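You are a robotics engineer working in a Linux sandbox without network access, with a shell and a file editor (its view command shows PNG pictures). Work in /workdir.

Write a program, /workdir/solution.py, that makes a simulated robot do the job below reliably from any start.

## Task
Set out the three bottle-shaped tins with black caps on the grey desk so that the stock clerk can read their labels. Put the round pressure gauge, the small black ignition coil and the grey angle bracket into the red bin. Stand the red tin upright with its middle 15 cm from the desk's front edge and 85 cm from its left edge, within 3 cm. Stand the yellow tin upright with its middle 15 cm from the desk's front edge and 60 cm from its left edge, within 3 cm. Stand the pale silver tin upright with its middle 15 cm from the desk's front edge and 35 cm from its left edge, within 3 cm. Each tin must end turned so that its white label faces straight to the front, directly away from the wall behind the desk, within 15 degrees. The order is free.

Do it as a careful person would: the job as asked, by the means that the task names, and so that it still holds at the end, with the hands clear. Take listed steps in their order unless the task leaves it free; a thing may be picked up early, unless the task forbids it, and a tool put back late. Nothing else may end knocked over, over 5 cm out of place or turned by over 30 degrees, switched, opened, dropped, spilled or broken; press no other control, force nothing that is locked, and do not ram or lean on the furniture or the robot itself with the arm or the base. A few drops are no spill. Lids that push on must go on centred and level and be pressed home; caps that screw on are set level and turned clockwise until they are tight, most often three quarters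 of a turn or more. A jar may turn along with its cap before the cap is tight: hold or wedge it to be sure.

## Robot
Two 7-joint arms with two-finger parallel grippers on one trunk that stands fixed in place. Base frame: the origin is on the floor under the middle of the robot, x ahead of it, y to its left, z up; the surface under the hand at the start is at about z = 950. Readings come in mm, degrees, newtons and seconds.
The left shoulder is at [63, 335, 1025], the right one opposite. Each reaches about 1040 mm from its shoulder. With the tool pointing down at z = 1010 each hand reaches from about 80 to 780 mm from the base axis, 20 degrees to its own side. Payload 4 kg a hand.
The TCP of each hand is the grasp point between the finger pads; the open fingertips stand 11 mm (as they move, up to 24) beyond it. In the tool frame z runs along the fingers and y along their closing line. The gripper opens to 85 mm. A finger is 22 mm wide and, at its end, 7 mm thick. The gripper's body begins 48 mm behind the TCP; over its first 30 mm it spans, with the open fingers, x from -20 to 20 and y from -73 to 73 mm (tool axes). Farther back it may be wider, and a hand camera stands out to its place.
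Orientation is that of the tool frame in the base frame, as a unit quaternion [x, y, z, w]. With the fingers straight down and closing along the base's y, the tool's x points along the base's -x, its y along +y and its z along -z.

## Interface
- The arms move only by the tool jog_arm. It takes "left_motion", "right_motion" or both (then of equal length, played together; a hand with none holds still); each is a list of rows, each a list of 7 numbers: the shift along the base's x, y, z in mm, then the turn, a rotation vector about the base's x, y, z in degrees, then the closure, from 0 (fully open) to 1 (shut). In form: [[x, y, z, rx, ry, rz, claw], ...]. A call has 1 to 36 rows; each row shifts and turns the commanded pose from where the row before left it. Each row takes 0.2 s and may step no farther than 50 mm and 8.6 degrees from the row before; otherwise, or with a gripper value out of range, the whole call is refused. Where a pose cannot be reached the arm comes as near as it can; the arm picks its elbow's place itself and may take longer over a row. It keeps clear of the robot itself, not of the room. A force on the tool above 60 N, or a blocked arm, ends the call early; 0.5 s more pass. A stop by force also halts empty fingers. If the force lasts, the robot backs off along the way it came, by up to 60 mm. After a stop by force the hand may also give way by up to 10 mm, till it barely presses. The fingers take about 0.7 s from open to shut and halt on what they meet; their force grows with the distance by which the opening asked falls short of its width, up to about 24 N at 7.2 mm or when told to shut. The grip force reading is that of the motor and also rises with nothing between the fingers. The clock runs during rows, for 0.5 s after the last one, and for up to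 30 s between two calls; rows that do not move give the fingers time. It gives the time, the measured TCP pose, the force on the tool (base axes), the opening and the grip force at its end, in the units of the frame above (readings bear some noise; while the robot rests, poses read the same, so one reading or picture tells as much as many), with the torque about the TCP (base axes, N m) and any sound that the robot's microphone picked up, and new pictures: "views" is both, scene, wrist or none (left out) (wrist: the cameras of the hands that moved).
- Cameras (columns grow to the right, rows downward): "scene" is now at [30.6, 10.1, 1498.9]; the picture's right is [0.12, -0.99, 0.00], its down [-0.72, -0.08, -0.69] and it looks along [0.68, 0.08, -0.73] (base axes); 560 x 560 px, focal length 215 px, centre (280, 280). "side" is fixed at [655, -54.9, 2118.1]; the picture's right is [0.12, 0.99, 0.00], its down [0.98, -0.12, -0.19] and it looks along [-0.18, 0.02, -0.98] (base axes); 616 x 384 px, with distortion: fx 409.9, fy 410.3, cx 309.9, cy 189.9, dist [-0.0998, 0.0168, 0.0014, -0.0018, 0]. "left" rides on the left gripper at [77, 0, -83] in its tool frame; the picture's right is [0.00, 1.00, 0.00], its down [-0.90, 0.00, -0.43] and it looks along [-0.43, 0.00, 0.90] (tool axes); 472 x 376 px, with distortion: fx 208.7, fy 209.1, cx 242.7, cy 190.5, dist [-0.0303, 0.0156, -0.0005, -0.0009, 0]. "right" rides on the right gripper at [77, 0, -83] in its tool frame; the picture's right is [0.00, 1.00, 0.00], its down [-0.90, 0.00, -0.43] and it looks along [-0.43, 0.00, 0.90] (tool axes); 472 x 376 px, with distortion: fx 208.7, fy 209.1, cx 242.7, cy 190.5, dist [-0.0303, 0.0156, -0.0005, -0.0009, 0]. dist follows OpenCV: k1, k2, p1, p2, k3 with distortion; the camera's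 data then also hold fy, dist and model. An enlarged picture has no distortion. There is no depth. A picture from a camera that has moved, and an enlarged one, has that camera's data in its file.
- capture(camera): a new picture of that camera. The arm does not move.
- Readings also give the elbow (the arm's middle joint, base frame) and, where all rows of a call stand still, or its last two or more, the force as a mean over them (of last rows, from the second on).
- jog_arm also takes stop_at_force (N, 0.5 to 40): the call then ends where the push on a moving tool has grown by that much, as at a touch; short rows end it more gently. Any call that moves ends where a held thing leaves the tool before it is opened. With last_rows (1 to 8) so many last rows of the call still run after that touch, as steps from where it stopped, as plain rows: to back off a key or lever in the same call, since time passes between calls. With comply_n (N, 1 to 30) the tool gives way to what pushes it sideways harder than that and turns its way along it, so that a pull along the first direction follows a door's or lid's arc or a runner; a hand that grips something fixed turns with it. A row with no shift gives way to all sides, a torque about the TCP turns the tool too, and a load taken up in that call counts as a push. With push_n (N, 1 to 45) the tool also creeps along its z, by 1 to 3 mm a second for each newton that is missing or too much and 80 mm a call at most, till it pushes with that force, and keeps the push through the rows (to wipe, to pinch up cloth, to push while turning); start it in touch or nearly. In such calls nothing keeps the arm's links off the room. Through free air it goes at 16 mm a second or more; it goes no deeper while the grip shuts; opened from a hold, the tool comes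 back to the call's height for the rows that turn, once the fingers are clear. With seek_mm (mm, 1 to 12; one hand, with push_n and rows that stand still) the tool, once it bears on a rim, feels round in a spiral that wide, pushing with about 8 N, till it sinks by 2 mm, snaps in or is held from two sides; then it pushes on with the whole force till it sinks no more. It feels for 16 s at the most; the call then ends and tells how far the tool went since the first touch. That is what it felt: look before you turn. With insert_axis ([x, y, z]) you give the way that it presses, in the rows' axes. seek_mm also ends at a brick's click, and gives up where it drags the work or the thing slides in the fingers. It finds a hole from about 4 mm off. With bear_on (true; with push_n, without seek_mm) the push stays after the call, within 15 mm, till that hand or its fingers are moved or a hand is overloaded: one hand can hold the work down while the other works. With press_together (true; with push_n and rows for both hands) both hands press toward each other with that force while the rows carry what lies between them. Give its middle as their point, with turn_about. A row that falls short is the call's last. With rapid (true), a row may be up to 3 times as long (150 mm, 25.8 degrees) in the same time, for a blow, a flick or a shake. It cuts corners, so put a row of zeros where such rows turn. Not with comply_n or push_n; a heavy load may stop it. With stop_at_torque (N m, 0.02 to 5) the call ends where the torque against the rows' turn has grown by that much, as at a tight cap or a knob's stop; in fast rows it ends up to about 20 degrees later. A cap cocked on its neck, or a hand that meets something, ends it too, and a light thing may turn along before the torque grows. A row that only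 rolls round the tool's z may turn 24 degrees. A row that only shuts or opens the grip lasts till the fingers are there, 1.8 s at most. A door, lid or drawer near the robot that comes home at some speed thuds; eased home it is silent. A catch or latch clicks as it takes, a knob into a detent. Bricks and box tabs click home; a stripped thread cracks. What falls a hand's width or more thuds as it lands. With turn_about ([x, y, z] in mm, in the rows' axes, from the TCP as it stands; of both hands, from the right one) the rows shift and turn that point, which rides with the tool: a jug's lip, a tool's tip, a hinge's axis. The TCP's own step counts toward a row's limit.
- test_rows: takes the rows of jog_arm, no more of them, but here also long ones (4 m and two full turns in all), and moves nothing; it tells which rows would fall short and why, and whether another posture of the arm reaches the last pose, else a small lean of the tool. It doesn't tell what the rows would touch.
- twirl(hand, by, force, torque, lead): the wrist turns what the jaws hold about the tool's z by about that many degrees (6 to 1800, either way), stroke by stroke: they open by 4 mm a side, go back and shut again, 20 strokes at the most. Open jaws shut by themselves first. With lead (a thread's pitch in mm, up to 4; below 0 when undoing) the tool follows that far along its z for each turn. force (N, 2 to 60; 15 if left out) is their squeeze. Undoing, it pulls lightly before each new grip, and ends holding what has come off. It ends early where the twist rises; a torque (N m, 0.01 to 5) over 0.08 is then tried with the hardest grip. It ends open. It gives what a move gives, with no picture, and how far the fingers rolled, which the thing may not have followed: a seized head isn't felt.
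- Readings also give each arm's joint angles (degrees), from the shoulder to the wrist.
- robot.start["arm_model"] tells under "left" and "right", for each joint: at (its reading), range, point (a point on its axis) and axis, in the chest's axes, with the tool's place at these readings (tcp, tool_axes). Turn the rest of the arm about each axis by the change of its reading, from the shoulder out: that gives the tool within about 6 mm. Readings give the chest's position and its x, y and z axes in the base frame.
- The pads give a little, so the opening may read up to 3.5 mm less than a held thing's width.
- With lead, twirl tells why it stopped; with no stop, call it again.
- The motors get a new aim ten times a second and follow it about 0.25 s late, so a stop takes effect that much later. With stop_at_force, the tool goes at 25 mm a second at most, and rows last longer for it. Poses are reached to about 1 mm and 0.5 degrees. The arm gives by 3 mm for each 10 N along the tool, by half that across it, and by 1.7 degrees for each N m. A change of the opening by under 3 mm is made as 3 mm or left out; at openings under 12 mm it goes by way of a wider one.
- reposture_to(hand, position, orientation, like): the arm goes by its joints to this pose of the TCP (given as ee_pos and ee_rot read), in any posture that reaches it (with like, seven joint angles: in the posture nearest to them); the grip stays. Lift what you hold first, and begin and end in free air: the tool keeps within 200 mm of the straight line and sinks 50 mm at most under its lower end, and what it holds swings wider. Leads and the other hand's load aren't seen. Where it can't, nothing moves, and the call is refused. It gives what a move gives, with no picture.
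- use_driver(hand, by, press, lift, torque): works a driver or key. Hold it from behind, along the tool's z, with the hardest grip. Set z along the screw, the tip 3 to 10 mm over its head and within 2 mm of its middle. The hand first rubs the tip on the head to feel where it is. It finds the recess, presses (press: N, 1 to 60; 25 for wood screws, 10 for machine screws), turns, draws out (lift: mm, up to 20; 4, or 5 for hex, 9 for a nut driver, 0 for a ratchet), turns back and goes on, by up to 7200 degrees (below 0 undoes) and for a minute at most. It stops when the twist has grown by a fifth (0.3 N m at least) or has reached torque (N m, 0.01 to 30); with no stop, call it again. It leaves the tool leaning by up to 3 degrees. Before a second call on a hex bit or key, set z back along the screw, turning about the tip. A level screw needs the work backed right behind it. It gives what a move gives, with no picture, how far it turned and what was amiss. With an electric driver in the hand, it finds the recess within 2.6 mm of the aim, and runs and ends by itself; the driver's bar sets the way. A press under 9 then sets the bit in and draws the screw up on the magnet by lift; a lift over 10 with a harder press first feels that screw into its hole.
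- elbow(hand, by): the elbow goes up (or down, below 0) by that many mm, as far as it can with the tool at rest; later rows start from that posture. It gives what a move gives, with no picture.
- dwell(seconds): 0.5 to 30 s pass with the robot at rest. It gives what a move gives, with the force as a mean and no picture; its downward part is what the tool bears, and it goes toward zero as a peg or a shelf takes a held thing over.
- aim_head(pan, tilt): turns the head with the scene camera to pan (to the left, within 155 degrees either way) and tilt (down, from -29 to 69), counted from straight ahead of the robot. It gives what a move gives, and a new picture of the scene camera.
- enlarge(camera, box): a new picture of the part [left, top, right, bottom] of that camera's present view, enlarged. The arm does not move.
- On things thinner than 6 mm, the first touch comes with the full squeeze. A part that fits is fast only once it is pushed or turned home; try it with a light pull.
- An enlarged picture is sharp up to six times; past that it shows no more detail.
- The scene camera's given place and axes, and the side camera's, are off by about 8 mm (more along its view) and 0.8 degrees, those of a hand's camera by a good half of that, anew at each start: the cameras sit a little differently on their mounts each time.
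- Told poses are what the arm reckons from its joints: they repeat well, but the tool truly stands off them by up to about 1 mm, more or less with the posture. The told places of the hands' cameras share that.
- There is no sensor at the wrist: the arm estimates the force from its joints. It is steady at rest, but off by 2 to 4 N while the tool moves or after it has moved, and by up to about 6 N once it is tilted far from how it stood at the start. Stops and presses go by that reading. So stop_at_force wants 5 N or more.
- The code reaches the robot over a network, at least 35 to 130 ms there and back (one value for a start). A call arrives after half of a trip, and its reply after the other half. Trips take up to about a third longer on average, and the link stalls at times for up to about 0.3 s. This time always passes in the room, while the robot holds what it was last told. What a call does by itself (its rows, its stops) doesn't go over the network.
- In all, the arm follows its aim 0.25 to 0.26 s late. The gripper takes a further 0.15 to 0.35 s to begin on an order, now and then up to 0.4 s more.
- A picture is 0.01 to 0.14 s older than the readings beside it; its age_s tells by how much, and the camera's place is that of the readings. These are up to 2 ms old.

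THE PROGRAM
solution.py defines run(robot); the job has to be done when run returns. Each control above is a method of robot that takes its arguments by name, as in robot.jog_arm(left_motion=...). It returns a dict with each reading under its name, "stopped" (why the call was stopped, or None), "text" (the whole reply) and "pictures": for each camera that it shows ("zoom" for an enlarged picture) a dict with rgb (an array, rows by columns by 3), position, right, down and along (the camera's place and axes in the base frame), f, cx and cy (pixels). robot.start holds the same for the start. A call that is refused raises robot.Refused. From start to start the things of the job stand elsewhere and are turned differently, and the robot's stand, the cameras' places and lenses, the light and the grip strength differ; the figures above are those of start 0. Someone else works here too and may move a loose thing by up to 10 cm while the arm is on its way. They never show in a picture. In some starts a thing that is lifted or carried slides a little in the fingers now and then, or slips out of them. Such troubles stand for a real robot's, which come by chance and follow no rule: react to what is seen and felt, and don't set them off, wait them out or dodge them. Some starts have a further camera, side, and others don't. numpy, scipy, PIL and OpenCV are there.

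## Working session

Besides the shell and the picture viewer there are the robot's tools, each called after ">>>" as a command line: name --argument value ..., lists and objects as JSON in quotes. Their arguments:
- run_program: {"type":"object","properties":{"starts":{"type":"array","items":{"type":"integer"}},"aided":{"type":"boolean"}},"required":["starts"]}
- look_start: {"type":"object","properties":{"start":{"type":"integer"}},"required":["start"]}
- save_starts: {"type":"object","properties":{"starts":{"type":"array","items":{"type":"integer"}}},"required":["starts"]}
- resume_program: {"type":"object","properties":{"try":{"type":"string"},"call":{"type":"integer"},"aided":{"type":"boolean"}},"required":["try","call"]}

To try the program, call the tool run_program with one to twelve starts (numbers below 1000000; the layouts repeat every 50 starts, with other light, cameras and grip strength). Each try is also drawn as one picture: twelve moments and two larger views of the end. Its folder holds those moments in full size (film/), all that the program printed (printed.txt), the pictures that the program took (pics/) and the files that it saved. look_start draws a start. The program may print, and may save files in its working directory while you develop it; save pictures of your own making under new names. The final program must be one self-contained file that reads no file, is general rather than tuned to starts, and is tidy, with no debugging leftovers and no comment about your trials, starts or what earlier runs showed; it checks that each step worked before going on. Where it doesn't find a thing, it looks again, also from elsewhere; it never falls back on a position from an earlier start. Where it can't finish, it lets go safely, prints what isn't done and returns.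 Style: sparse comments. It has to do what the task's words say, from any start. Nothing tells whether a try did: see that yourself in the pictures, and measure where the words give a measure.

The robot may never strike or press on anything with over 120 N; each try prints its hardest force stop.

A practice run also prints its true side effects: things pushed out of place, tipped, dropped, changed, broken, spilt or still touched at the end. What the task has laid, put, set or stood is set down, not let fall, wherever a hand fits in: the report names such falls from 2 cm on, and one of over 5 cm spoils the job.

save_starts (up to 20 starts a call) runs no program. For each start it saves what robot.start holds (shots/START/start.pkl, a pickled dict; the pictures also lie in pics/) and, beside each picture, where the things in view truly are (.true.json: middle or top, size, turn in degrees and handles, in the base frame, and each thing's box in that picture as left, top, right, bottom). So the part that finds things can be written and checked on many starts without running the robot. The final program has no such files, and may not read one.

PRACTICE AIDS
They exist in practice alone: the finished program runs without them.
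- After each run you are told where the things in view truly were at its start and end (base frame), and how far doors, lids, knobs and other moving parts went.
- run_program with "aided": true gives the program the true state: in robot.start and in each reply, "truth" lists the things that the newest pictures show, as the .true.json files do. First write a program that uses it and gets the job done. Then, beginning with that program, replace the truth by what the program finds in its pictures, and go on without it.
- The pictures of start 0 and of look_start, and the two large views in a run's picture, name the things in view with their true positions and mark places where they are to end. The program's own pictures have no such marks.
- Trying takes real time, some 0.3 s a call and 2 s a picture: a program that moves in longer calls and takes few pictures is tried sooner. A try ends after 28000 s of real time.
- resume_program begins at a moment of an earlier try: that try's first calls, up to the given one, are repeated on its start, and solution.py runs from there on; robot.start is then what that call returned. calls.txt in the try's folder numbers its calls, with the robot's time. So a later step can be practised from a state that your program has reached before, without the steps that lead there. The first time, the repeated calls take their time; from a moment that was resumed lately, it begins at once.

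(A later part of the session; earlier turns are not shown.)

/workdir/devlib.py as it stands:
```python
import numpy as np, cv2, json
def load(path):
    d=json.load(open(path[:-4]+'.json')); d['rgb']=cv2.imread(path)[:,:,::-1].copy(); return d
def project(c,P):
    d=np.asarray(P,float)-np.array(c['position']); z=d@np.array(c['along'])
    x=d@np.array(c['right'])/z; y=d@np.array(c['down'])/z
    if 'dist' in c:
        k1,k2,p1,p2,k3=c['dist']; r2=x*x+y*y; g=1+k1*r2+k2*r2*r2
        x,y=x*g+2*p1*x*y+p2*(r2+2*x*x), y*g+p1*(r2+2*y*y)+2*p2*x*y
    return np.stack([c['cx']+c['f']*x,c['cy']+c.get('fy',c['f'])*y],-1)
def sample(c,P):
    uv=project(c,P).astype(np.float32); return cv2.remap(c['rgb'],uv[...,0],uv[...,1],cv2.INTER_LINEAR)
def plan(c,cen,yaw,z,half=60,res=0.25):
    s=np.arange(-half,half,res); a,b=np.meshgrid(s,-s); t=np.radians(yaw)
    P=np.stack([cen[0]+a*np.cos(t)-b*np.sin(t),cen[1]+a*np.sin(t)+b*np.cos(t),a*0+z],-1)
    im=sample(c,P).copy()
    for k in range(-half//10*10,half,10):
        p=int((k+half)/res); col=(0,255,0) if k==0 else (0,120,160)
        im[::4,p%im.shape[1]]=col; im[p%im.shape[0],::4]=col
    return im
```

>>> run_program --starts '[0,4,7,9,10,12,14,17,22,25,27,29]' --aided true

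```text
start 0: the program ran to its end; ended at 78 s after 25 calls; force stops 0; side effects: none; picture: runs/005_start0/film.png
truly, at the start (base frame, mm): pressure gauge middle [397.0, -253.0, 963.0], turned 125.0 degrees; parts bin middle [682.0, -380.0, 980.0], turned 0.0 degrees; ignition coil middle [400.0, -396.0, 966.0], turned -12.0 degrees; engine bracket middle [362.0, -71.0, 965.0], turned 180.0 degrees; empty petrol tin middle [648.0, -108.0, 1036.0], turned 85.0 degrees; empty oil tin middle [637.0, 71.0, 1036.0], turned 8.0 degrees; sample tin middle [641.0, 243.0, 1036.0], turned 123.0 degrees; empty oil tin cap middle [637.0, 71.0, 1116.0], turned 8.0 degrees; empty petrol tin cap middle [648.0, -108.0, 1116.0], turned 85.0 degrees; sample tin cap middle [641.0, 243.0, 1116.0], turned 123.0 degrees; end cover middle [534.0, -533.0, 962.0], turned -114.0 degrees
truly, at the end (base frame, mm): pressure gauge middle [397.0, -253.0, 963.0], turned 125.0 degrees; parts bin middle [682.0, -380.0, 980.0], turned 0.0 degrees; ignition coil middle [400.0, -396.0, 966.0], turned -12.0 degrees; engine bracket middle [362.0, -71.0, 965.0], turned 180.0 degrees; empty petrol tin middle [648.0, -108.0, 1036.0], turned 85.0 degrees; empty oil tin middle [637.0, 71.0, 1036.0], turned 8.0 degrees; sample tin middle [641.0, 243.0, 1036.0], turned 123.0 degrees; empty petrol tin cap middle [648.0, -108.0, 1116.0], turned 85.0 degrees; empty oil tin cap middle [637.0, 71.0, 1116.0], turned 8.0 degrees; sample tin cap middle [641.0, 243.0, 1116.0], turned 123.0 degrees

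start 4: the program ran to its end; ended at 75 s after 24 calls; force stops 0; side effects: none; picture: runs/005_start4/film.png
truly, at the start (base frame, mm): pressure gauge middle [336.0, -233.0, 963.0], turned -155.0 degrees; parts bin middle [546.0, -330.0, 980.0], turned 0.0 degrees; ignition coil middle [280.0, -344.0, 966.0], turned 147.0 degrees; engine bracket middle [369.0, 197.0, 965.0], turned -28.0 degrees; empty petrol tin middle [516.0, -77.0, 1036.0], turned -132.0 degrees; grey desk top [600.0, -60.0, 950.0], turned -90.0 degrees; empty oil tin middle [549.0, 94.0, 1036.0], turned -90.0 degrees; sample tin middle [543.0, 217.0, 1036.0], turned 113.0 degrees; empty petrol tin cap middle [516.0, -77.0, 1116.0], turned -132.0 degrees; empty oil tin cap middle [549.0, 94.0, 1116.0], turned -90.0 degrees; sample tin cap middle [543.0, 217.0, 1116.0], turned 113.0 degrees; end cover middle [398.0, -483.0, 962.0], turned -114.0 degrees; silencer middle [761.0, -180.0, 977.0], turned -83.0 degrees; pump body middle [734.0, 215.0, 1035.0], turned -97.0 degrees; seal box middle [747.0, -382.0, 980.0], turned -93.0 degrees; seal box middle [739.0, -9.0, 980.0], turned -104.0 degrees
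truly, at the end (base frame, mm): pressure gauge middle [336.0, -233.0, 963.0], turned -155.0 degrees; parts bin middle [546.0, -330.0, 980.0], turned 0.0 degrees; ignition coil middle [280.0, -344.0, 966.0], turned 147.0 degrees; engine bracket middle [369.0, 197.0, 965.0], turned -28.0 degrees; empty petrol tin middle [516.0, -77.0, 1036.0], turned -132.0 degrees; grey desk top [600.0, -60.0, 950.0], turned -90.0 degrees; empty oil tin middle [549.0, 94.0, 1036.0], turned -90.0 degrees; sample tin middle [543.0, 217.0, 1036.0], turned 113.0 degrees; sample tin cap middle [543.0, 217.0, 1116.0], turned 113.0 degrees; empty oil tin cap middle [549.0, 94.0, 1116.0], turned -90.0 degrees; empty petrol tin cap middle [516.0, -77.0, 1116.0], turned -132.0 degrees; rucksack middle [679.0, 548.0, 1169.0], turned -80.0 degrees; pump body middle [734.0, 215.0, 1035.0], turned -97.0 degrees

start 7: the program ran to its end; ended at 82 s after 25 calls; force stops 0; side effects: none; picture: runs/005_start7/film.png
truly, at the start (base frame, mm): pressure gauge middle [348.0, -144.0, 963.0], turned 103.0 degrees; parts bin middle [645.0, -380.0, 980.0], turned 0.0 degrees; ignition coil middle [344.0, -538.0, 966.0], turned -43.0 degrees; engine bracket middle [450.0, 137.0, 965.0], turned 175.0 degrees; empty petrol tin middle [599.0, -108.0, 1036.0], turned 47.0 degrees; empty oil tin middle [617.0, 38.0, 1036.0], turned -16.0 degrees; sample tin middle [622.0, 209.0, 1036.0], turned 22.0 degrees; empty oil tin cap middle [617.0, 38.0, 1116.0], turned -16.0 degrees; empty petrol tin cap middle [599.0, -108.0, 1116.0], turned 47.0 degrees; sample tin cap middle [622.0, 209.0, 1116.0], turned 22.0 degrees; end cover middle [497.0, -533.0, 962.0], turned -114.0 degrees
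truly, at the end (base frame, mm): pressure gauge middle [348.0, -144.0, 963.0], turned 103.0 degrees; parts bin middle [645.0, -380.0, 980.0], turned 0.0 degrees; ignition coil middle [344.0, -538.0, 966.0], turned -43.0 degrees; engine bracket middle [450.0, 137.0, 965.0], turned 175.0 degrees; empty petrol tin middle [599.0, -108.0, 1036.0], turned 47.0 degrees; grey desk top [650.0, -110.0, 950.0], turned -90.0 degrees; empty oil tin middle [617.0, 38.0, 1036.0], turned -16.0 degrees; sample tin middle [622.0, 209.0, 1036.0], turned 22.0 degrees; sample tin cap middle [622.0, 209.0, 1116.0], turned 22.0 degrees; empty oil tin cap middle [617.0, 38.0, 1116.0], turned -16.0 degrees; empty petrol tin cap middle [599.0, -108.0, 1116.0], turned 47.0 degrees; pump body middle [833.0, 165.0, 1035.0], turned -97.0 degrees

start 9: the program ran to its end; ended at 84 s after 24 calls; force stops 0; side effects: none; picture: runs/005_start9/film.png
truly, at the start (base frame, mm): pressure gauge middle [397.0, -180.0, 963.0], turned -104.0 degrees; parts bin middle [551.0, -350.0, 980.0], turned 87.0 degrees; ignition coil middle [356.0, -509.0, 966.0], turned 149.0 degrees; engine bracket middle [487.0, -36.0, 965.0], turned 73.0 degrees; empty petrol tin middle [645.0, -86.0, 1036.0], turned -168.0 degrees; grey desk top [600.0, -110.0, 950.0], turned -90.0 degrees; empty oil tin middle [645.0, 58.0, 1036.0], turned -101.0 degrees; sample tin middle [607.0, 221.0, 1036.0], turned 159.0 degrees; sample tin cap middle [607.0, 221.0, 1116.0], turned 159.0 degrees; empty oil tin cap middle [645.0, 58.0, 1116.0], turned -101.0 degrees; empty petrol tin cap middle [645.0, -86.0, 1116.0], turned -168.0 degrees; end cover middle [512.0, -533.0, 962.0], turned -114.0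 degrees
truly, at the end (base frame, mm): pressure gauge middle [397.0, -180.0, 963.0], turned -104.0 degrees; parts bin middle [551.0, -350.0, 980.0], turned 87.0 degrees; ignition coil middle [356.0, -509.0, 966.0], turned 149.0 degrees; engine bracket middle [487.0, -36.0, 965.0], turned 73.0 degrees; empty petrol tin middle [645.0, -86.0, 1036.0], turned -168.0 degrees; grey desk top [600.0, -110.0, 950.0], turned -90.0 degrees; empty oil tin middle [645.0, 58.0, 1036.0], turned -101.0 degrees; sample tin middle [607.0, 221.0, 1036.0], turned 159.0 degrees; empty petrol tin cap middle [645.0, -86.0, 1116.0], turned -168.0 degrees; empty oil tin cap middle [645.0, 58.0, 1116.0], turned -101.0 degrees; sample tin cap middle [607.0, 221.0, 1116.0], turned 159.0 degrees; seal box middle [853.0, -59.0, 980.0], turned -104.0 degrees; pump body middle [848.0, 165.0, 1035.0], turned -97.0 degrees

start 10: the program ran to its end; ended at 82 s after 25 calls; force stops 0; side effects: none; picture: runs/005_start10/film.png
truly, at the start (base frame, mm): pressure gauge middle [345.0, -67.0, 963.0], turned -129.0 degrees; parts bin middle [570.0, -247.0, 980.0], turned 0.0 degrees; ignition coil middle [296.0, -280.0, 966.0], turned 127.0 degrees; engine bracket middle [388.0, 91.0, 965.0], turned -157.0 degrees; empty petrol tin middle [594.0, 61.0, 1036.0], turned 57.0 degrees; grey desk top [600.0, -60.0, 950.0], turned -90.0 degrees; empty oil tin middle [550.0, 213.0, 1036.0], turned -10.0 degrees; sample tin middle [556.0, 386.0, 1036.0], turned -167.0 degrees; empty oil tin cap middle [550.0, 213.0, 1116.0], turned -10.0 degrees; sample tin cap middle [556.0, 386.0, 1116.0], turned -167.0 degrees; empty petrol tin cap middle [594.0, 61.0, 1116.0], turned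 57.0 degrees; end cover middle [422.0, -400.0, 962.0], turned -113.0 degrees; pump body middle [758.0, 298.0, 1035.0], turned -97.0 degrees; seal box middle [763.0, 74.0, 980.0], turned -104.0 degrees
truly, at the end (base frame, mm): pressure gauge middle [345.0, -67.0, 963.0], turned -129.0 degrees; parts bin middle [570.0, -247.0, 980.0], turned 0.0 degrees; ignition coil middle [296.0, -280.0, 966.0], turned 127.0 degrees; engine bracket middle [388.0, 91.0, 965.0], turned -157.0 degrees; empty petrol tin middle [594.0, 61.0, 1036.0], turned 57.0 degrees; grey desk top [600.0, -60.0, 950.0], turned -90.0 degrees; empty oil tin middle [550.0, 213.0, 1036.0], turned -10.0 degrees; sample tin middle [556.0, 386.0, 1036.0], turned -167.0 degrees; empty oil tin cap middle [550.0, 213.0, 1116.0], turned -10.0 degrees; empty petrol tin cap middle [594.0, 61.0, 1116.0], turned 57.0 degrees; sample tin cap middle [556.0, 386.0, 1116.0], turned -167.0 degrees; seal box middle [763.0, 74.0, 980.0], turned -104.0 degrees; rucksack middle [703.0, 631.0, 1169.0], turned -80.0 degrees; pump body middle [758.0, 298.0, 1035.0], turned -97.0 degrees

start 12: the program ran to its end; ended at 66 s after 22 calls; force stops 0; side effects: none; picture: runs/005_start12/film.png
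truly, at the start (base frame, mm): pressure gauge middle [334.0, -300.0, 963.0], turned 157.0 degrees; parts bin middle [533.0, -430.0, 980.0], turned 0.0 degrees; ignition coil middle [320.0, -427.0, 966.0], turned -32.0 degrees; engine bracket middle [388.0, -18.0, 965.0], turned 92.0 degrees; empty petrol tin middle [499.0, -157.0, 1036.0], turned -26.0 degrees; grey desk top [600.0, -160.0, 950.0], turned -90.0 degrees; empty oil tin middle [507.0, 53.0, 1036.0], turned -143.0 degrees; sample tin middle [508.0, 212.0, 1036.0], turned -70.0 degrees; empty oil tin cap middle [507.0, 53.0, 1116.0], turned -143.0 degrees; empty petrol tin cap middle [499.0, -157.0, 1116.0], turned -26.0 degrees; sample tin cap middle [508.0, 212.0, 1116.0], turned -70.0 degrees; end cover middle [385.0, -583.0, 962.0], turned -114.0 degrees; pump body middle [721.0, 115.0, 1035.0], turned -97.0 degrees; silencer middle [748.0, -280.0, 977.0], turned -83.0 degrees; seal box middle [726.0, -109.0, 980.0], turned -104.0 degrees
truly, at the end (base frame, mm): pressure gauge middle [334.0, -300.0, 963.0], turned 157.0 degrees; parts bin middle [533.0, -430.0, 980.0], turned 0.0 degrees; ignition coil middle [320.0, -427.0, 966.0], turned -32.0 degrees; engine bracket middle [388.0, -18.0, 965.0], turned 92.0 degrees; empty petrol tin middle [499.0, -157.0, 1036.0], turned -26.0 degrees; grey desk top [600.0, -160.0, 950.0], turned -90.0 degrees; empty oil tin middle [507.0, 53.0, 1036.0], turned -143.0 degrees; sample tin middle [508.0, 212.0, 1036.0], turned -70.0 degrees; empty oil tin cap middle [507.0, 53.0, 1116.0], turned -143.0 degrees; empty petrol tin cap middle [499.0, -157.0, 1116.0], turned -26.0 degrees; sample tin cap middle [508.0, 212.0, 1116.0], turned -70.0 degrees;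 rucksack middle [666.0, 448.0, 1169.0], turned -80.0 degrees; pump body middle [721.0, 115.0, 1035.0], turned -97.0 degrees; seal box middle [726.0, -109.0, 980.0], turned -104.0 degrees

start 14: the program ran to its end; ended at 77 s after 24 calls; force stops 0; side effects: none; picture: runs/005_start14/film.png
truly, at the start (base frame, mm): pressure gauge middle [571.0, -351.0, 963.0], turned 107.0 degrees; parts bin middle [722.0, -330.0, 980.0], turned 0.0 degrees; ignition coil middle [397.0, -359.0, 966.0], turned 6.0 degrees; engine bracket middle [500.0, -123.0, 965.0], turned -179.0 degrees; empty petrol tin middle [703.0, -93.0, 1036.0], turned 34.0 degrees; grey desk top [700.0, -60.0, 950.0], turned -90.0 degrees; empty oil tin middle [680.0, 104.0, 1036.0], turned -59.0 degrees; sample tin middle [671.0, 235.0, 1036.0], turned 180.0 degrees; empty oil tin cap middle [680.0, 104.0, 1116.0], turned -59.0 degrees; sample tin cap middle [671.0, 235.0, 1116.0], turned 180.0 degrees; empty petrol tin cap middle [703.0, -93.0, 1116.0], turned 34.0 degrees
truly, at the end (base frame, mm): pressure gauge middle [571.0, -351.0, 963.0], turned 107.0 degrees; parts bin middle [722.0, -330.0, 980.0], turned 0.0 degrees; ignition coil middle [397.0, -359.0, 966.0], turned 6.0 degrees; engine bracket middle [500.0, -123.0, 965.0], turned -179.0 degrees; empty petrol tin middle [703.0, -93.0, 1036.0], turned 34.0 degrees; grey desk top [700.0, -60.0, 950.0], turned -90.0 degrees; empty oil tin middle [680.0, 104.0, 1036.0], turned -59.0 degrees; sample tin middle [671.0, 235.0, 1036.0], turned 180.0 degrees; empty petrol tin cap middle [703.0, -93.0, 1116.0], turned 34.0 degrees; empty oil tin cap middle [680.0, 104.0, 1116.0], turned -59.0 degrees; sample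 tin cap middle [671.0, 235.0, 1116.0], turned 180.0 degrees; end cover middle [574.0, -483.0, 962.0], turned -114.0 degrees

start 17: the program ran to its end; ended at 71 s after 24 calls; force stops 0; side effects: none; picture: runs/005_start17/film.png
truly, at the start (base frame, mm): pressure gauge middle [434.0, -193.0, 963.0], turned -1.0 degrees; parts bin middle [604.0, -294.0, 980.0], turned 2.0 degrees; ignition coil middle [316.0, -215.0, 966.0], turned -165.0 degrees; engine bracket middle [287.0, 156.0, 965.0], turned 0.0 degrees; empty petrol tin middle [498.0, -22.0, 1036.0], turned -119.0 degrees; grey desk top [600.0, -110.0, 950.0], turned -90.0 degrees; empty oil tin middle [534.0, 154.0, 1036.0], turned -145.0 degrees; sample tin middle [510.0, 310.0, 1036.0], turned 61.0 degrees; empty oil tin cap middle [534.0, 154.0, 1116.0], turned -145.0 degrees; sample tin cap middle [510.0, 310.0, 1116.0], turned 61.0 degrees; empty petrol tin cap middle [498.0, -22.0, 1116.0], turned -119.0 degrees; pump body middle [758.0, 231.0, 1035.0], turned -97.0 degrees; seal box middle [763.0, 8.0, 980.0], turned -104.0 degrees; end cover middle [422.0, -467.0, 962.0], turned -114.0 degrees
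truly, at the end (base frame, mm): pressure gauge middle [434.0, -193.0, 963.0], turned -1.0 degrees; parts bin middle [604.0, -294.0, 980.0], turned 2.0 degrees; ignition coil middle [316.0, -215.0, 966.0], turned -165.0 degrees; engine bracket middle [287.0, 156.0, 965.0], turned 0.0 degrees; empty petrol tin middle [498.0, -22.0, 1036.0], turned -119.0 degrees; grey desk top [600.0, -110.0, 950.0], turned -90.0 degrees; empty oil tin middle [534.0, 154.0, 1036.0], turned -145.0 degrees; sample tin middle [510.0, 310.0, 1036.0], turned 61.0 degrees; empty oil tin cap middle [534.0, 154.0, 1116.0], turned -145.0 degrees; sample tin cap middle [510.0, 310.0, 1116.0], turned 61.0 degrees; empty petrol tin cap middle [498.0, -22.0, 1116.0], turned -119.0 degrees; rucksack middle [703.0, 564.0, 1169.0], turned -80.0 degrees

start 22: the program ran to its end; ended at 75 s after 24 calls; force stops 0; side effects: none; picture: runs/005_start22/film.png
truly, at the start (base frame, mm): pressure gauge middle [347.0, -252.0, 963.0], turned -112.0 degrees; parts bin middle [620.0, -343.0, 980.0], turned 0.0 degrees; ignition coil middle [474.0, -300.0, 966.0], turned -7.0 degrees; engine bracket middle [344.0, 27.0, 965.0], turned 29.0 degrees; empty petrol tin middle [587.0, -89.0, 1036.0], turned 140.0 degrees; grey desk top [650.0, -110.0, 950.0], turned -90.0 degrees; empty oil tin middle [582.0, 140.0, 1036.0], turned -133.0 degrees; sample tin middle [564.0, 298.0, 1036.0], turned 86.0 degrees; empty oil tin cap middle [582.0, 140.0, 1116.0], turned -133.0 degrees; empty petrol tin cap middle [587.0, -89.0, 1116.0], turned 140.0 degrees; sample tin cap middle [564.0, 298.0, 1116.0], turned 86.0 degrees; end cover middle [472.0, -496.0, 962.0], turned -114.0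 degrees; seal box middle [401.0, -657.0, 980.0], turned -71.0 degrees
truly, at the end (base frame, mm): pressure gauge middle [347.0, -252.0, 963.0], turned -112.0 degrees; parts bin middle [620.0, -343.0, 980.0], turned 0.0 degrees; ignition coil middle [474.0, -300.0, 966.0], turned -7.0 degrees; engine bracket middle [344.0, 27.0, 965.0], turned 29.0 degrees; empty petrol tin middle [587.0, -89.0, 1036.0], turned 140.0 degrees; grey desk top [650.0, -110.0, 950.0], turned -90.0 degrees; empty oil tin middle [582.0, 140.0, 1036.0], turned -133.0 degrees; sample tin middle [564.0, 298.0, 1036.0], turned 86.0 degrees; empty oil tin cap middle [582.0, 140.0, 1116.0], turned -133.0 degrees; empty petrol tin cap middle [587.0, -89.0, 1116.0], turned 140.0 degrees; sample tin cap middle [564.0, 298.0, 1116.0], turned 86.0 degrees; rucksack middle [753.0, 535.0, 1169.0], turned -80.0 degrees

start 25: the program ran to its end; ended at 77 s after 24 calls; force stops 0; side effects: none; picture: runs/005_start25/film.png
truly, at the start (base frame, mm): pressure gauge middle [396.0, -124.0, 963.0], turned -168.0 degrees; parts bin middle [737.0, -330.0, 980.0], turned 0.0 degrees; ignition coil middle [464.0, -349.0, 966.0], turned -29.0 degrees; engine bracket middle [535.0, 4.0, 965.0], turned -10.0 degrees; empty petrol tin middle [718.0, -21.0, 1036.0], turned 26.0 degrees; grey desk top [700.0, -60.0, 950.0], turned -90.0 degrees; empty oil tin middle [714.0, 154.0, 1036.0], turned 112.0 degrees; sample tin middle [697.0, 310.0, 1036.0], turned -150.0 degrees; empty oil tin cap middle [714.0, 154.0, 1116.0], turned 112.0 degrees; empty petrol tin cap middle [718.0, -21.0, 1116.0], turned 26.0 degrees; sample tin cap middle [697.0, 310.0, 1116.0], turned -150.0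 degrees
truly, at the end (base frame, mm): pressure gauge middle [396.0, -124.0, 963.0], turned -168.0 degrees; parts bin middle [737.0, -330.0, 980.0], turned 0.0 degrees; ignition coil middle [464.0, -349.0, 966.0], turned -29.0 degrees; engine bracket middle [535.0, 4.0, 965.0], turned -10.0 degrees; empty petrol tin middle [718.0, -21.0, 1036.0], turned 26.0 degrees; grey desk top [700.0, -60.0, 950.0], turned -90.0 degrees; empty oil tin middle [714.0, 154.0, 1036.0], turned 112.0 degrees; sample tin middle [697.0, 310.0, 1036.0], turned -150.0 degrees; empty petrol tin cap middle [718.0, -21.0, 1116.0], turned 26.0 degrees; empty oil tin cap middle [714.0, 154.0, 1116.0], turned 112.0 degrees; sample tin cap middle [697.0, 310.0, 1116.0], turned -150.0 degrees; seal box middle [929.0, -9.0, 980.0], turned -104.0 degrees

start 27: the program ran to its end; ended at 78 s after 24 calls; force stops 0; side effects: none; picture: runs/005_start27/film.png
truly, at the start (base frame, mm): pressure gauge middle [433.0, -179.0, 963.0], turned -119.0 degrees; parts bin middle [620.0, -348.0, 980.0], turned 0.0 degrees; ignition coil middle [455.0, -387.0, 966.0], turned 179.0 degrees; engine bracket middle [349.0, 16.0, 965.0], turned 104.0 degrees; empty petrol tin middle [603.0, -122.0, 1036.0], turned -115.0 degrees; grey desk top [650.0, -110.0, 950.0], turned -90.0 degrees; empty oil tin middle [616.0, 48.0, 1036.0], turned 124.0 degrees; sample tin middle [630.0, 285.0, 1036.0], turned 8.0 degrees; end cover middle [472.0, -501.0, 962.0], turned -114.0 degrees; empty oil tin cap middle [616.0, 48.0, 1116.0], turned 124.0 degrees; empty petrol tin cap middle [603.0, -122.0, 1116.0], turned -115.0 degrees; sample tin cap middle [630.0, 285.0, 1116.0], turned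 8.0 degrees; seal box middle [401.0, -663.0, 980.0], turned -71.0 degrees; seal box middle [821.0, -401.0, 980.0], turned -93.0 degrees; pliers middle [607.0, -695.0, 958.0], turned -91.0 degrees
truly, at the end (base frame, mm): pressure gauge middle [433.0, -179.0, 963.0], turned -119.0 degrees; parts bin middle [620.0, -348.0, 980.0], turned 0.0 degrees; ignition coil middle [455.0, -387.0, 966.0], turned 179.0 degrees; engine bracket middle [349.0, 16.0, 965.0], turned 104.0 degrees; empty petrol tin middle [603.0, -122.0, 1036.0], turned -115.0 degrees; grey desk top [650.0, -110.0, 950.0], turned -90.0 degrees; empty oil tin middle [616.0, 48.0, 1036.0], turned 124.0 degrees; sample tin middle [630.0, 285.0, 1036.0], turned 8.0 degrees; empty oil tin cap middle [616.0, 48.0, 1116.0], turned 124.0 degrees; empty petrol tin cap middle [603.0, -122.0, 1116.0], turned -115.0 degrees; sample tin cap middle [630.0, 285.0, 1116.0], turned 8.0 degrees; rucksack middle [753.0, 530.0, 1169.0], turned -80.0 degrees

start 29: the program ran to its end; ended at 77 s after 24 calls; force stops 0; side effects: none; picture: runs/005_start29/film.png
truly, at the start (base frame, mm): pressure gauge middle [480.0, 39.0, 963.0], turned -127.0 degrees; parts bin middle [661.0, -285.0, 980.0], turned 88.0 degrees; ignition coil middle [359.0, -354.0, 966.0], turned 28.0 degrees; engine bracket middle [362.0, 9.0, 965.0], turned 90.0 degrees; empty petrol tin middle [694.0, -68.0, 1036.0], turned 137.0 degrees; grey desk top [650.0, -60.0, 950.0], turned -90.0 degrees; empty oil tin middle [645.0, 123.0, 1036.0], turned -165.0 degrees; sample tin middle [632.0, 289.0, 1036.0], turned -38.0 degrees; empty oil tin cap middle [645.0, 123.0, 1116.0], turned -165.0 degrees; sample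 tin cap middle [632.0, 289.0, 1116.0], turned -38.0 degrees; empty petrol tin cap middle [694.0, -68.0, 1116.0], turned 137.0 degrees; end cover middle [523.0, -483.0, 962.0], turned -114.0 degrees
truly, at the end (base frame, mm): pressure gauge middle [480.0, 39.0, 963.0], turned -127.0 degrees; parts bin middle [661.0, -285.0, 980.0], turned 88.0 degrees; ignition coil middle [359.0, -354.0, 966.0], turned 28.0 degrees; engine bracket middle [362.0, 9.0, 965.0], turned 90.0 degrees; empty petrol tin middle [694.0, -68.0, 1036.0], turned 137.0 degrees; grey desk top [650.0, -60.0, 950.0], turned -90.0 degrees; empty oil tin middle [645.0, 123.0, 1036.0], turned -165.0 degrees; sample tin middle [632.0, 289.0, 1036.0], turned -38.0 degrees; empty oil tin cap middle [645.0, 123.0, 1116.0], turned -165.0 degrees; empty petrol tin cap middle [694.0, -68.0, 1116.0], turned 137.0 degrees; sample tin cap middle [632.0, 289.0, 1116.0], turned -38.0 degrees
```

```bash
cd /workdir; ls runs/005_start0; cat runs/005_*/printed.txt | grep "short\|stopped" | cut -c1-260 | head; grep -h "^repo" runs/005_*/printed.txt | cut -c1-120 | head -8; cat > lg.py <<'E'
import pickle,glob,cv2,numpy as np
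def logs(pat='005'):
    for f in sorted(glob.glob(f'runs/{pat}_start*/log.pkl'),key=lambda f:int(f.split('start')[1].split('/')[0])):
        yield int(f.split('start')[1].split('/')[0]),pickle.load(open(f,'rb'))
def sheet(ims,nc,out,scale=1):
    ims=[cv2.resize(i,None,fx=scale,fy=scale,interpolation=cv2.INTER_AREA) for i in ims]
    h=max(i.shape[0] for i in ims); w=max(i.shape[1] for i in ims)
    ims=[cv2.copyMakeBorder(i,0,h-i.shape[0],0,w-i.shape[1],0) for i in ims]
    while len(ims)%nc: ims.append(ims[0]*0)
    cv2.imwrite(out,np.vstack([np.hstack(ims[i:i+nc]) for i in range(0,len(ims),nc)])[:,:,::-1])
def lab(im,t):
    im=im.copy(); cv2.putText(im,str(t),(5,22),0,0.7,(255,255,0),2); return im
E
python3 - <<'E'
from lg import *
a=[];b=[]
for s,L in logs():
    if s in (4,9,12,25): a+=[lab(e['pic']['rgb'],s) for e in L[:4]]
    if s in (4,9,10,12,25,17): b+=[lab(e['pic']['rgb'],s) for e in L[4:8]]
    if s==4: print([ (k,v.get('size')) for k,v in L[-1]['truth'].items()])
sheet(a,4,'v/a.png',0.7); sheet(b,4,'v/b.png',0.7)
E
```

```text
calls.txt
film
film.png
log.pkl
pics
printed.txt
solution.py
repo left 9.0 [329.6, 470.2, 1200.5] [-15.8, -0.8, 11.9, 79.0, -0.1, 101.9, 1.1] None []
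repo right 16.8 [330.3, -469.4, 1199.8] [-49.1, 0.2, -21.3, 78.1, -0.1, 101.9, 1.2] None []
repo left 10.7 [329.8, 470.0, 1200.0] [-41.1, -0.1, -13.2, 78.3, -0.2, 101.9, 1.3] None []
repo right 18.4 [329.8, -469.7, 1200.0] [-9.9, -1.0, 17.4, 79.2, 0.2, 101.8, 0.9] None []
repo left 8.9 [330.0, 469.5, 1200.0] [-3.4, -1.4, 23.5, 79.6, 0.6, 101.6, 0.4] None []
repo right 16.4 [330.2, -470.6, 1200.3] [-10.0, -0.9, 17.0, 79.0, 0.6, 101.9, 0.6] None []
repo left 9.3 [329.7, 470.2, 1200.1] [-20.2, -0.7, 7.4, 79.0, 0.1, 101.8, 0.7] None []
repo right 16.8 [330.1, -470.2, 1200.2] [-8.8, -1.1, 18.5, 79.3, 0.2, 101.7, 0.7] None []
[('pressure gauge', [64.0, 93.0, 26.0]), ('parts bin', [160.0, 300.0, 60.0]), ('ignition coil', [72.0, 46.0, 32.0]), ('engine bracket', [90.0, 50.0, 30.0]), ('empty petrol tin', [96.0, 96.0, 172.0]), ('grey desk', [1540.0, 620.0]), ('empty oil tin', [96.0, 96.0, 172.0]), ('sample tin', [96.0, 96.0, 172.0]), ('empty petrol tin cap', [45.0, 45.0, 18.0]), ('empty oil tin cap', [45.0, 45.0, 18.0]), ('sample tin cap', [45.0, 45.0, 18.0]), ('end cover', [105.0, 108.0, 24.0]), ('silencer', [120.0, 90.0, 55.0]), ('pump body', [200.0, 200.0, 170.0]), ('seal box', [110.0, 75.0, 60.0]), ('rucksack', [278.0, 220.0, 438.0]), ('pliers', [173.0, 40.0, 16.0])]
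```

View /workdir/v/a.png

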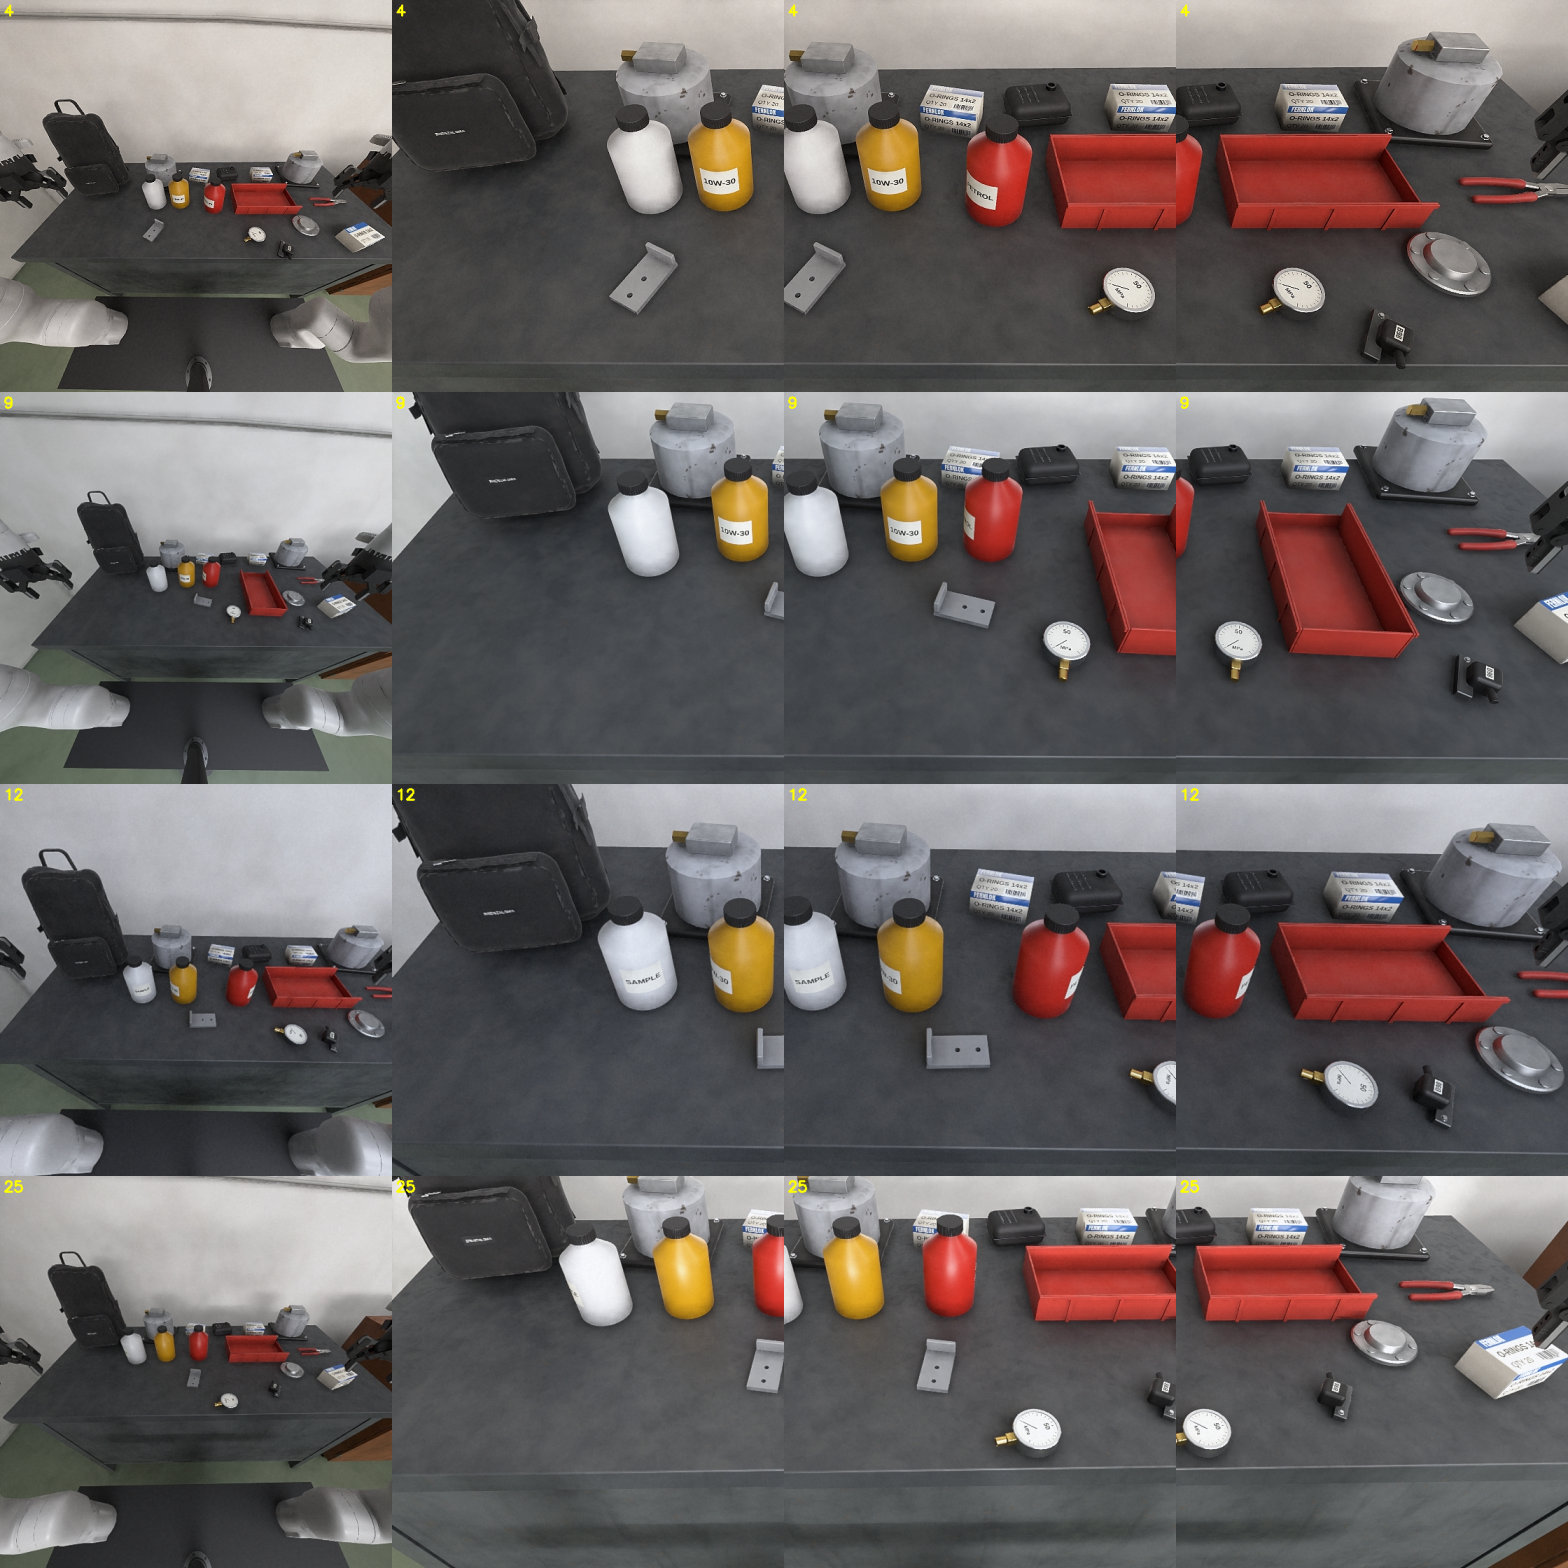

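View /workdir/v/b.png

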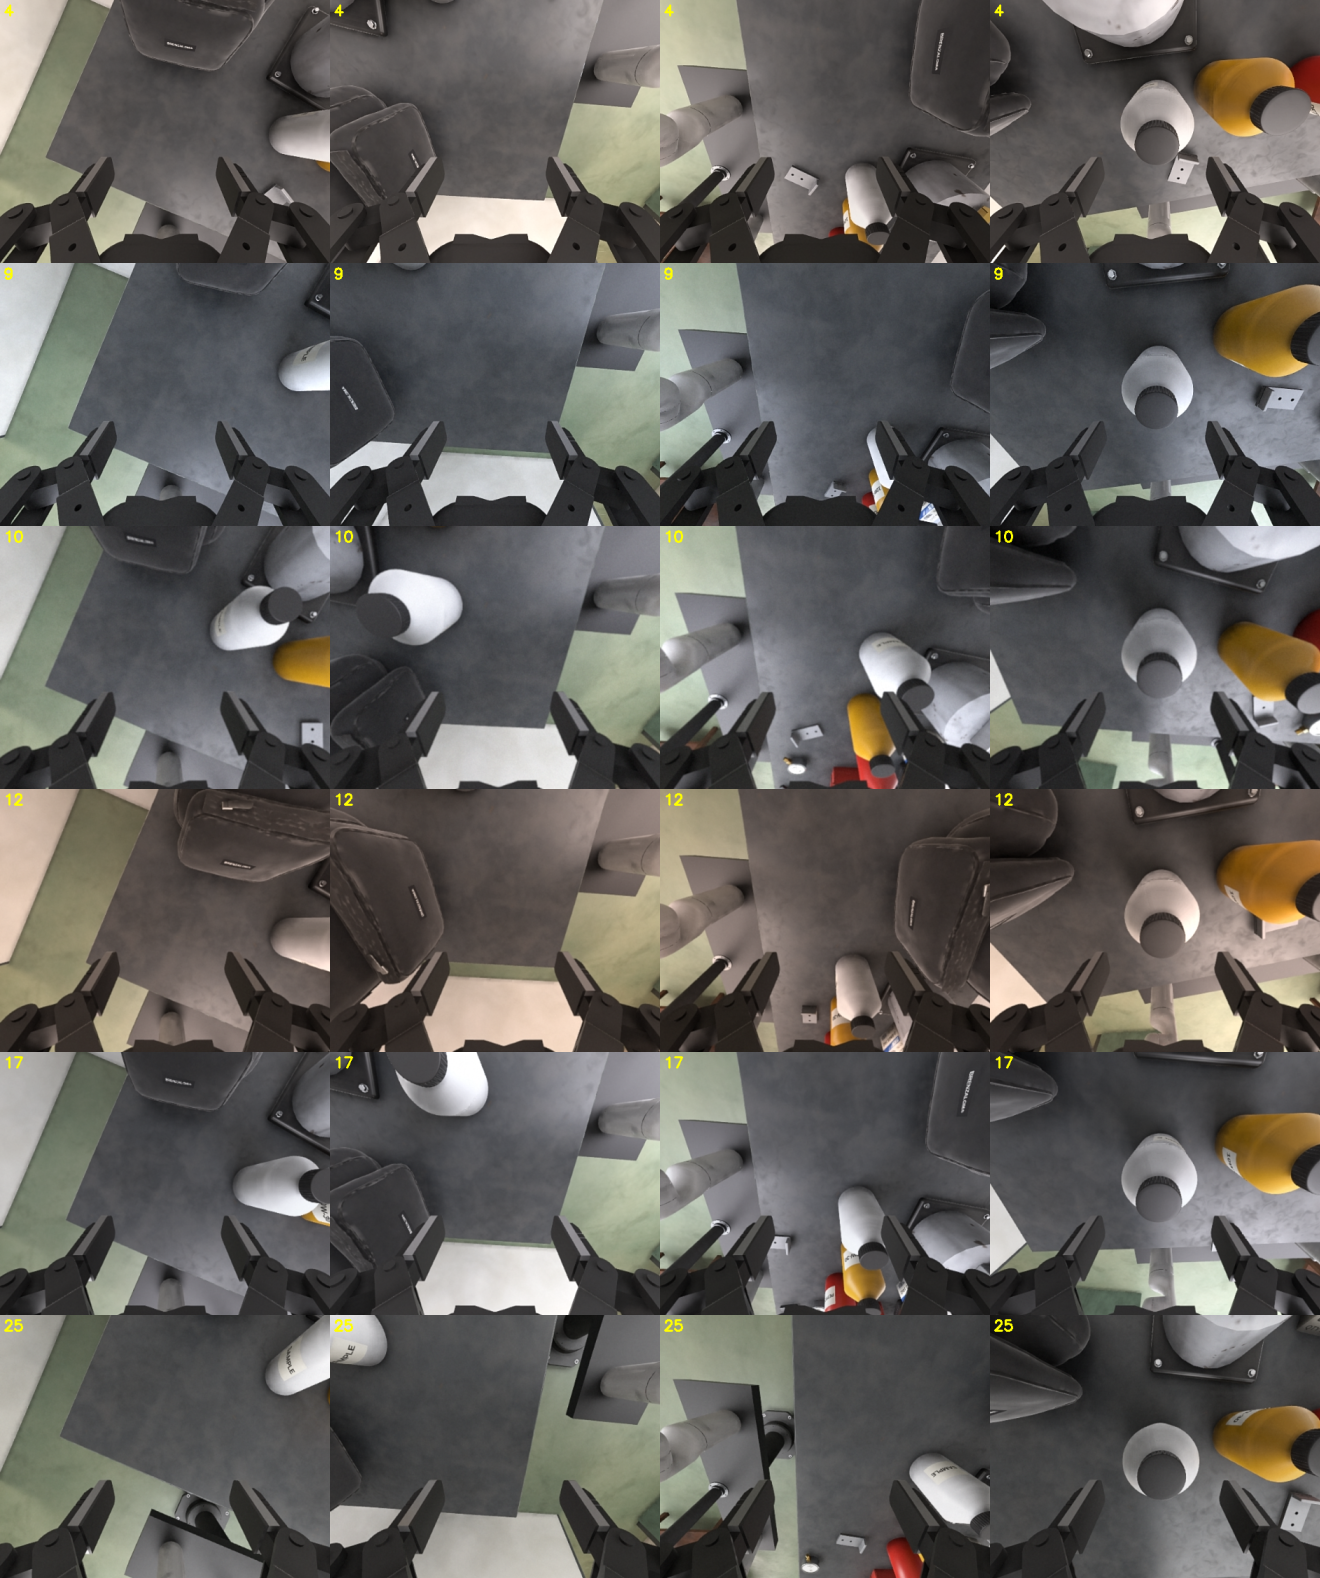

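```bash
cd /workdir; python3 - <<'E'
from lg import *
from devlib import *
def pl(c,cen,yaw,z,half=65,res=1.0):
    s=np.arange(-half,half,res); a,b=np.meshgrid(s,-s); t=np.radians(yaw)
    return sample(c,np.stack([cen[0]+a*np.cos(t)-b*np.sin(t),cen[1]+a*np.sin(t)+b*np.cos(t),a*0+z],-1))
rows={}
for s,L in logs():
    for n,z in [('ignition coil',975),('engine bracket',957),('pressure gauge',975)]:
        t=L[0]['truth'][n]
        tiles=[e for e in L if e['tag']=='tile']; k=np.argmin([abs(t['centre'][1]-y) for y in (280,-60,-400)])
        es=[tiles[k]]+[e for e in L if e['tag']==n]
        for i in range(3):
            rows.setdefault((n,i),[]).append(pl(es[i]['pic'],t['centre'],t['yaw'],z) if i<len(es) else np.zeros((130,130,3),np.uint8))
sheet([im for k in rows for im in rows[k]],12,'v/a.png')
E
```

```text
(no output)
```

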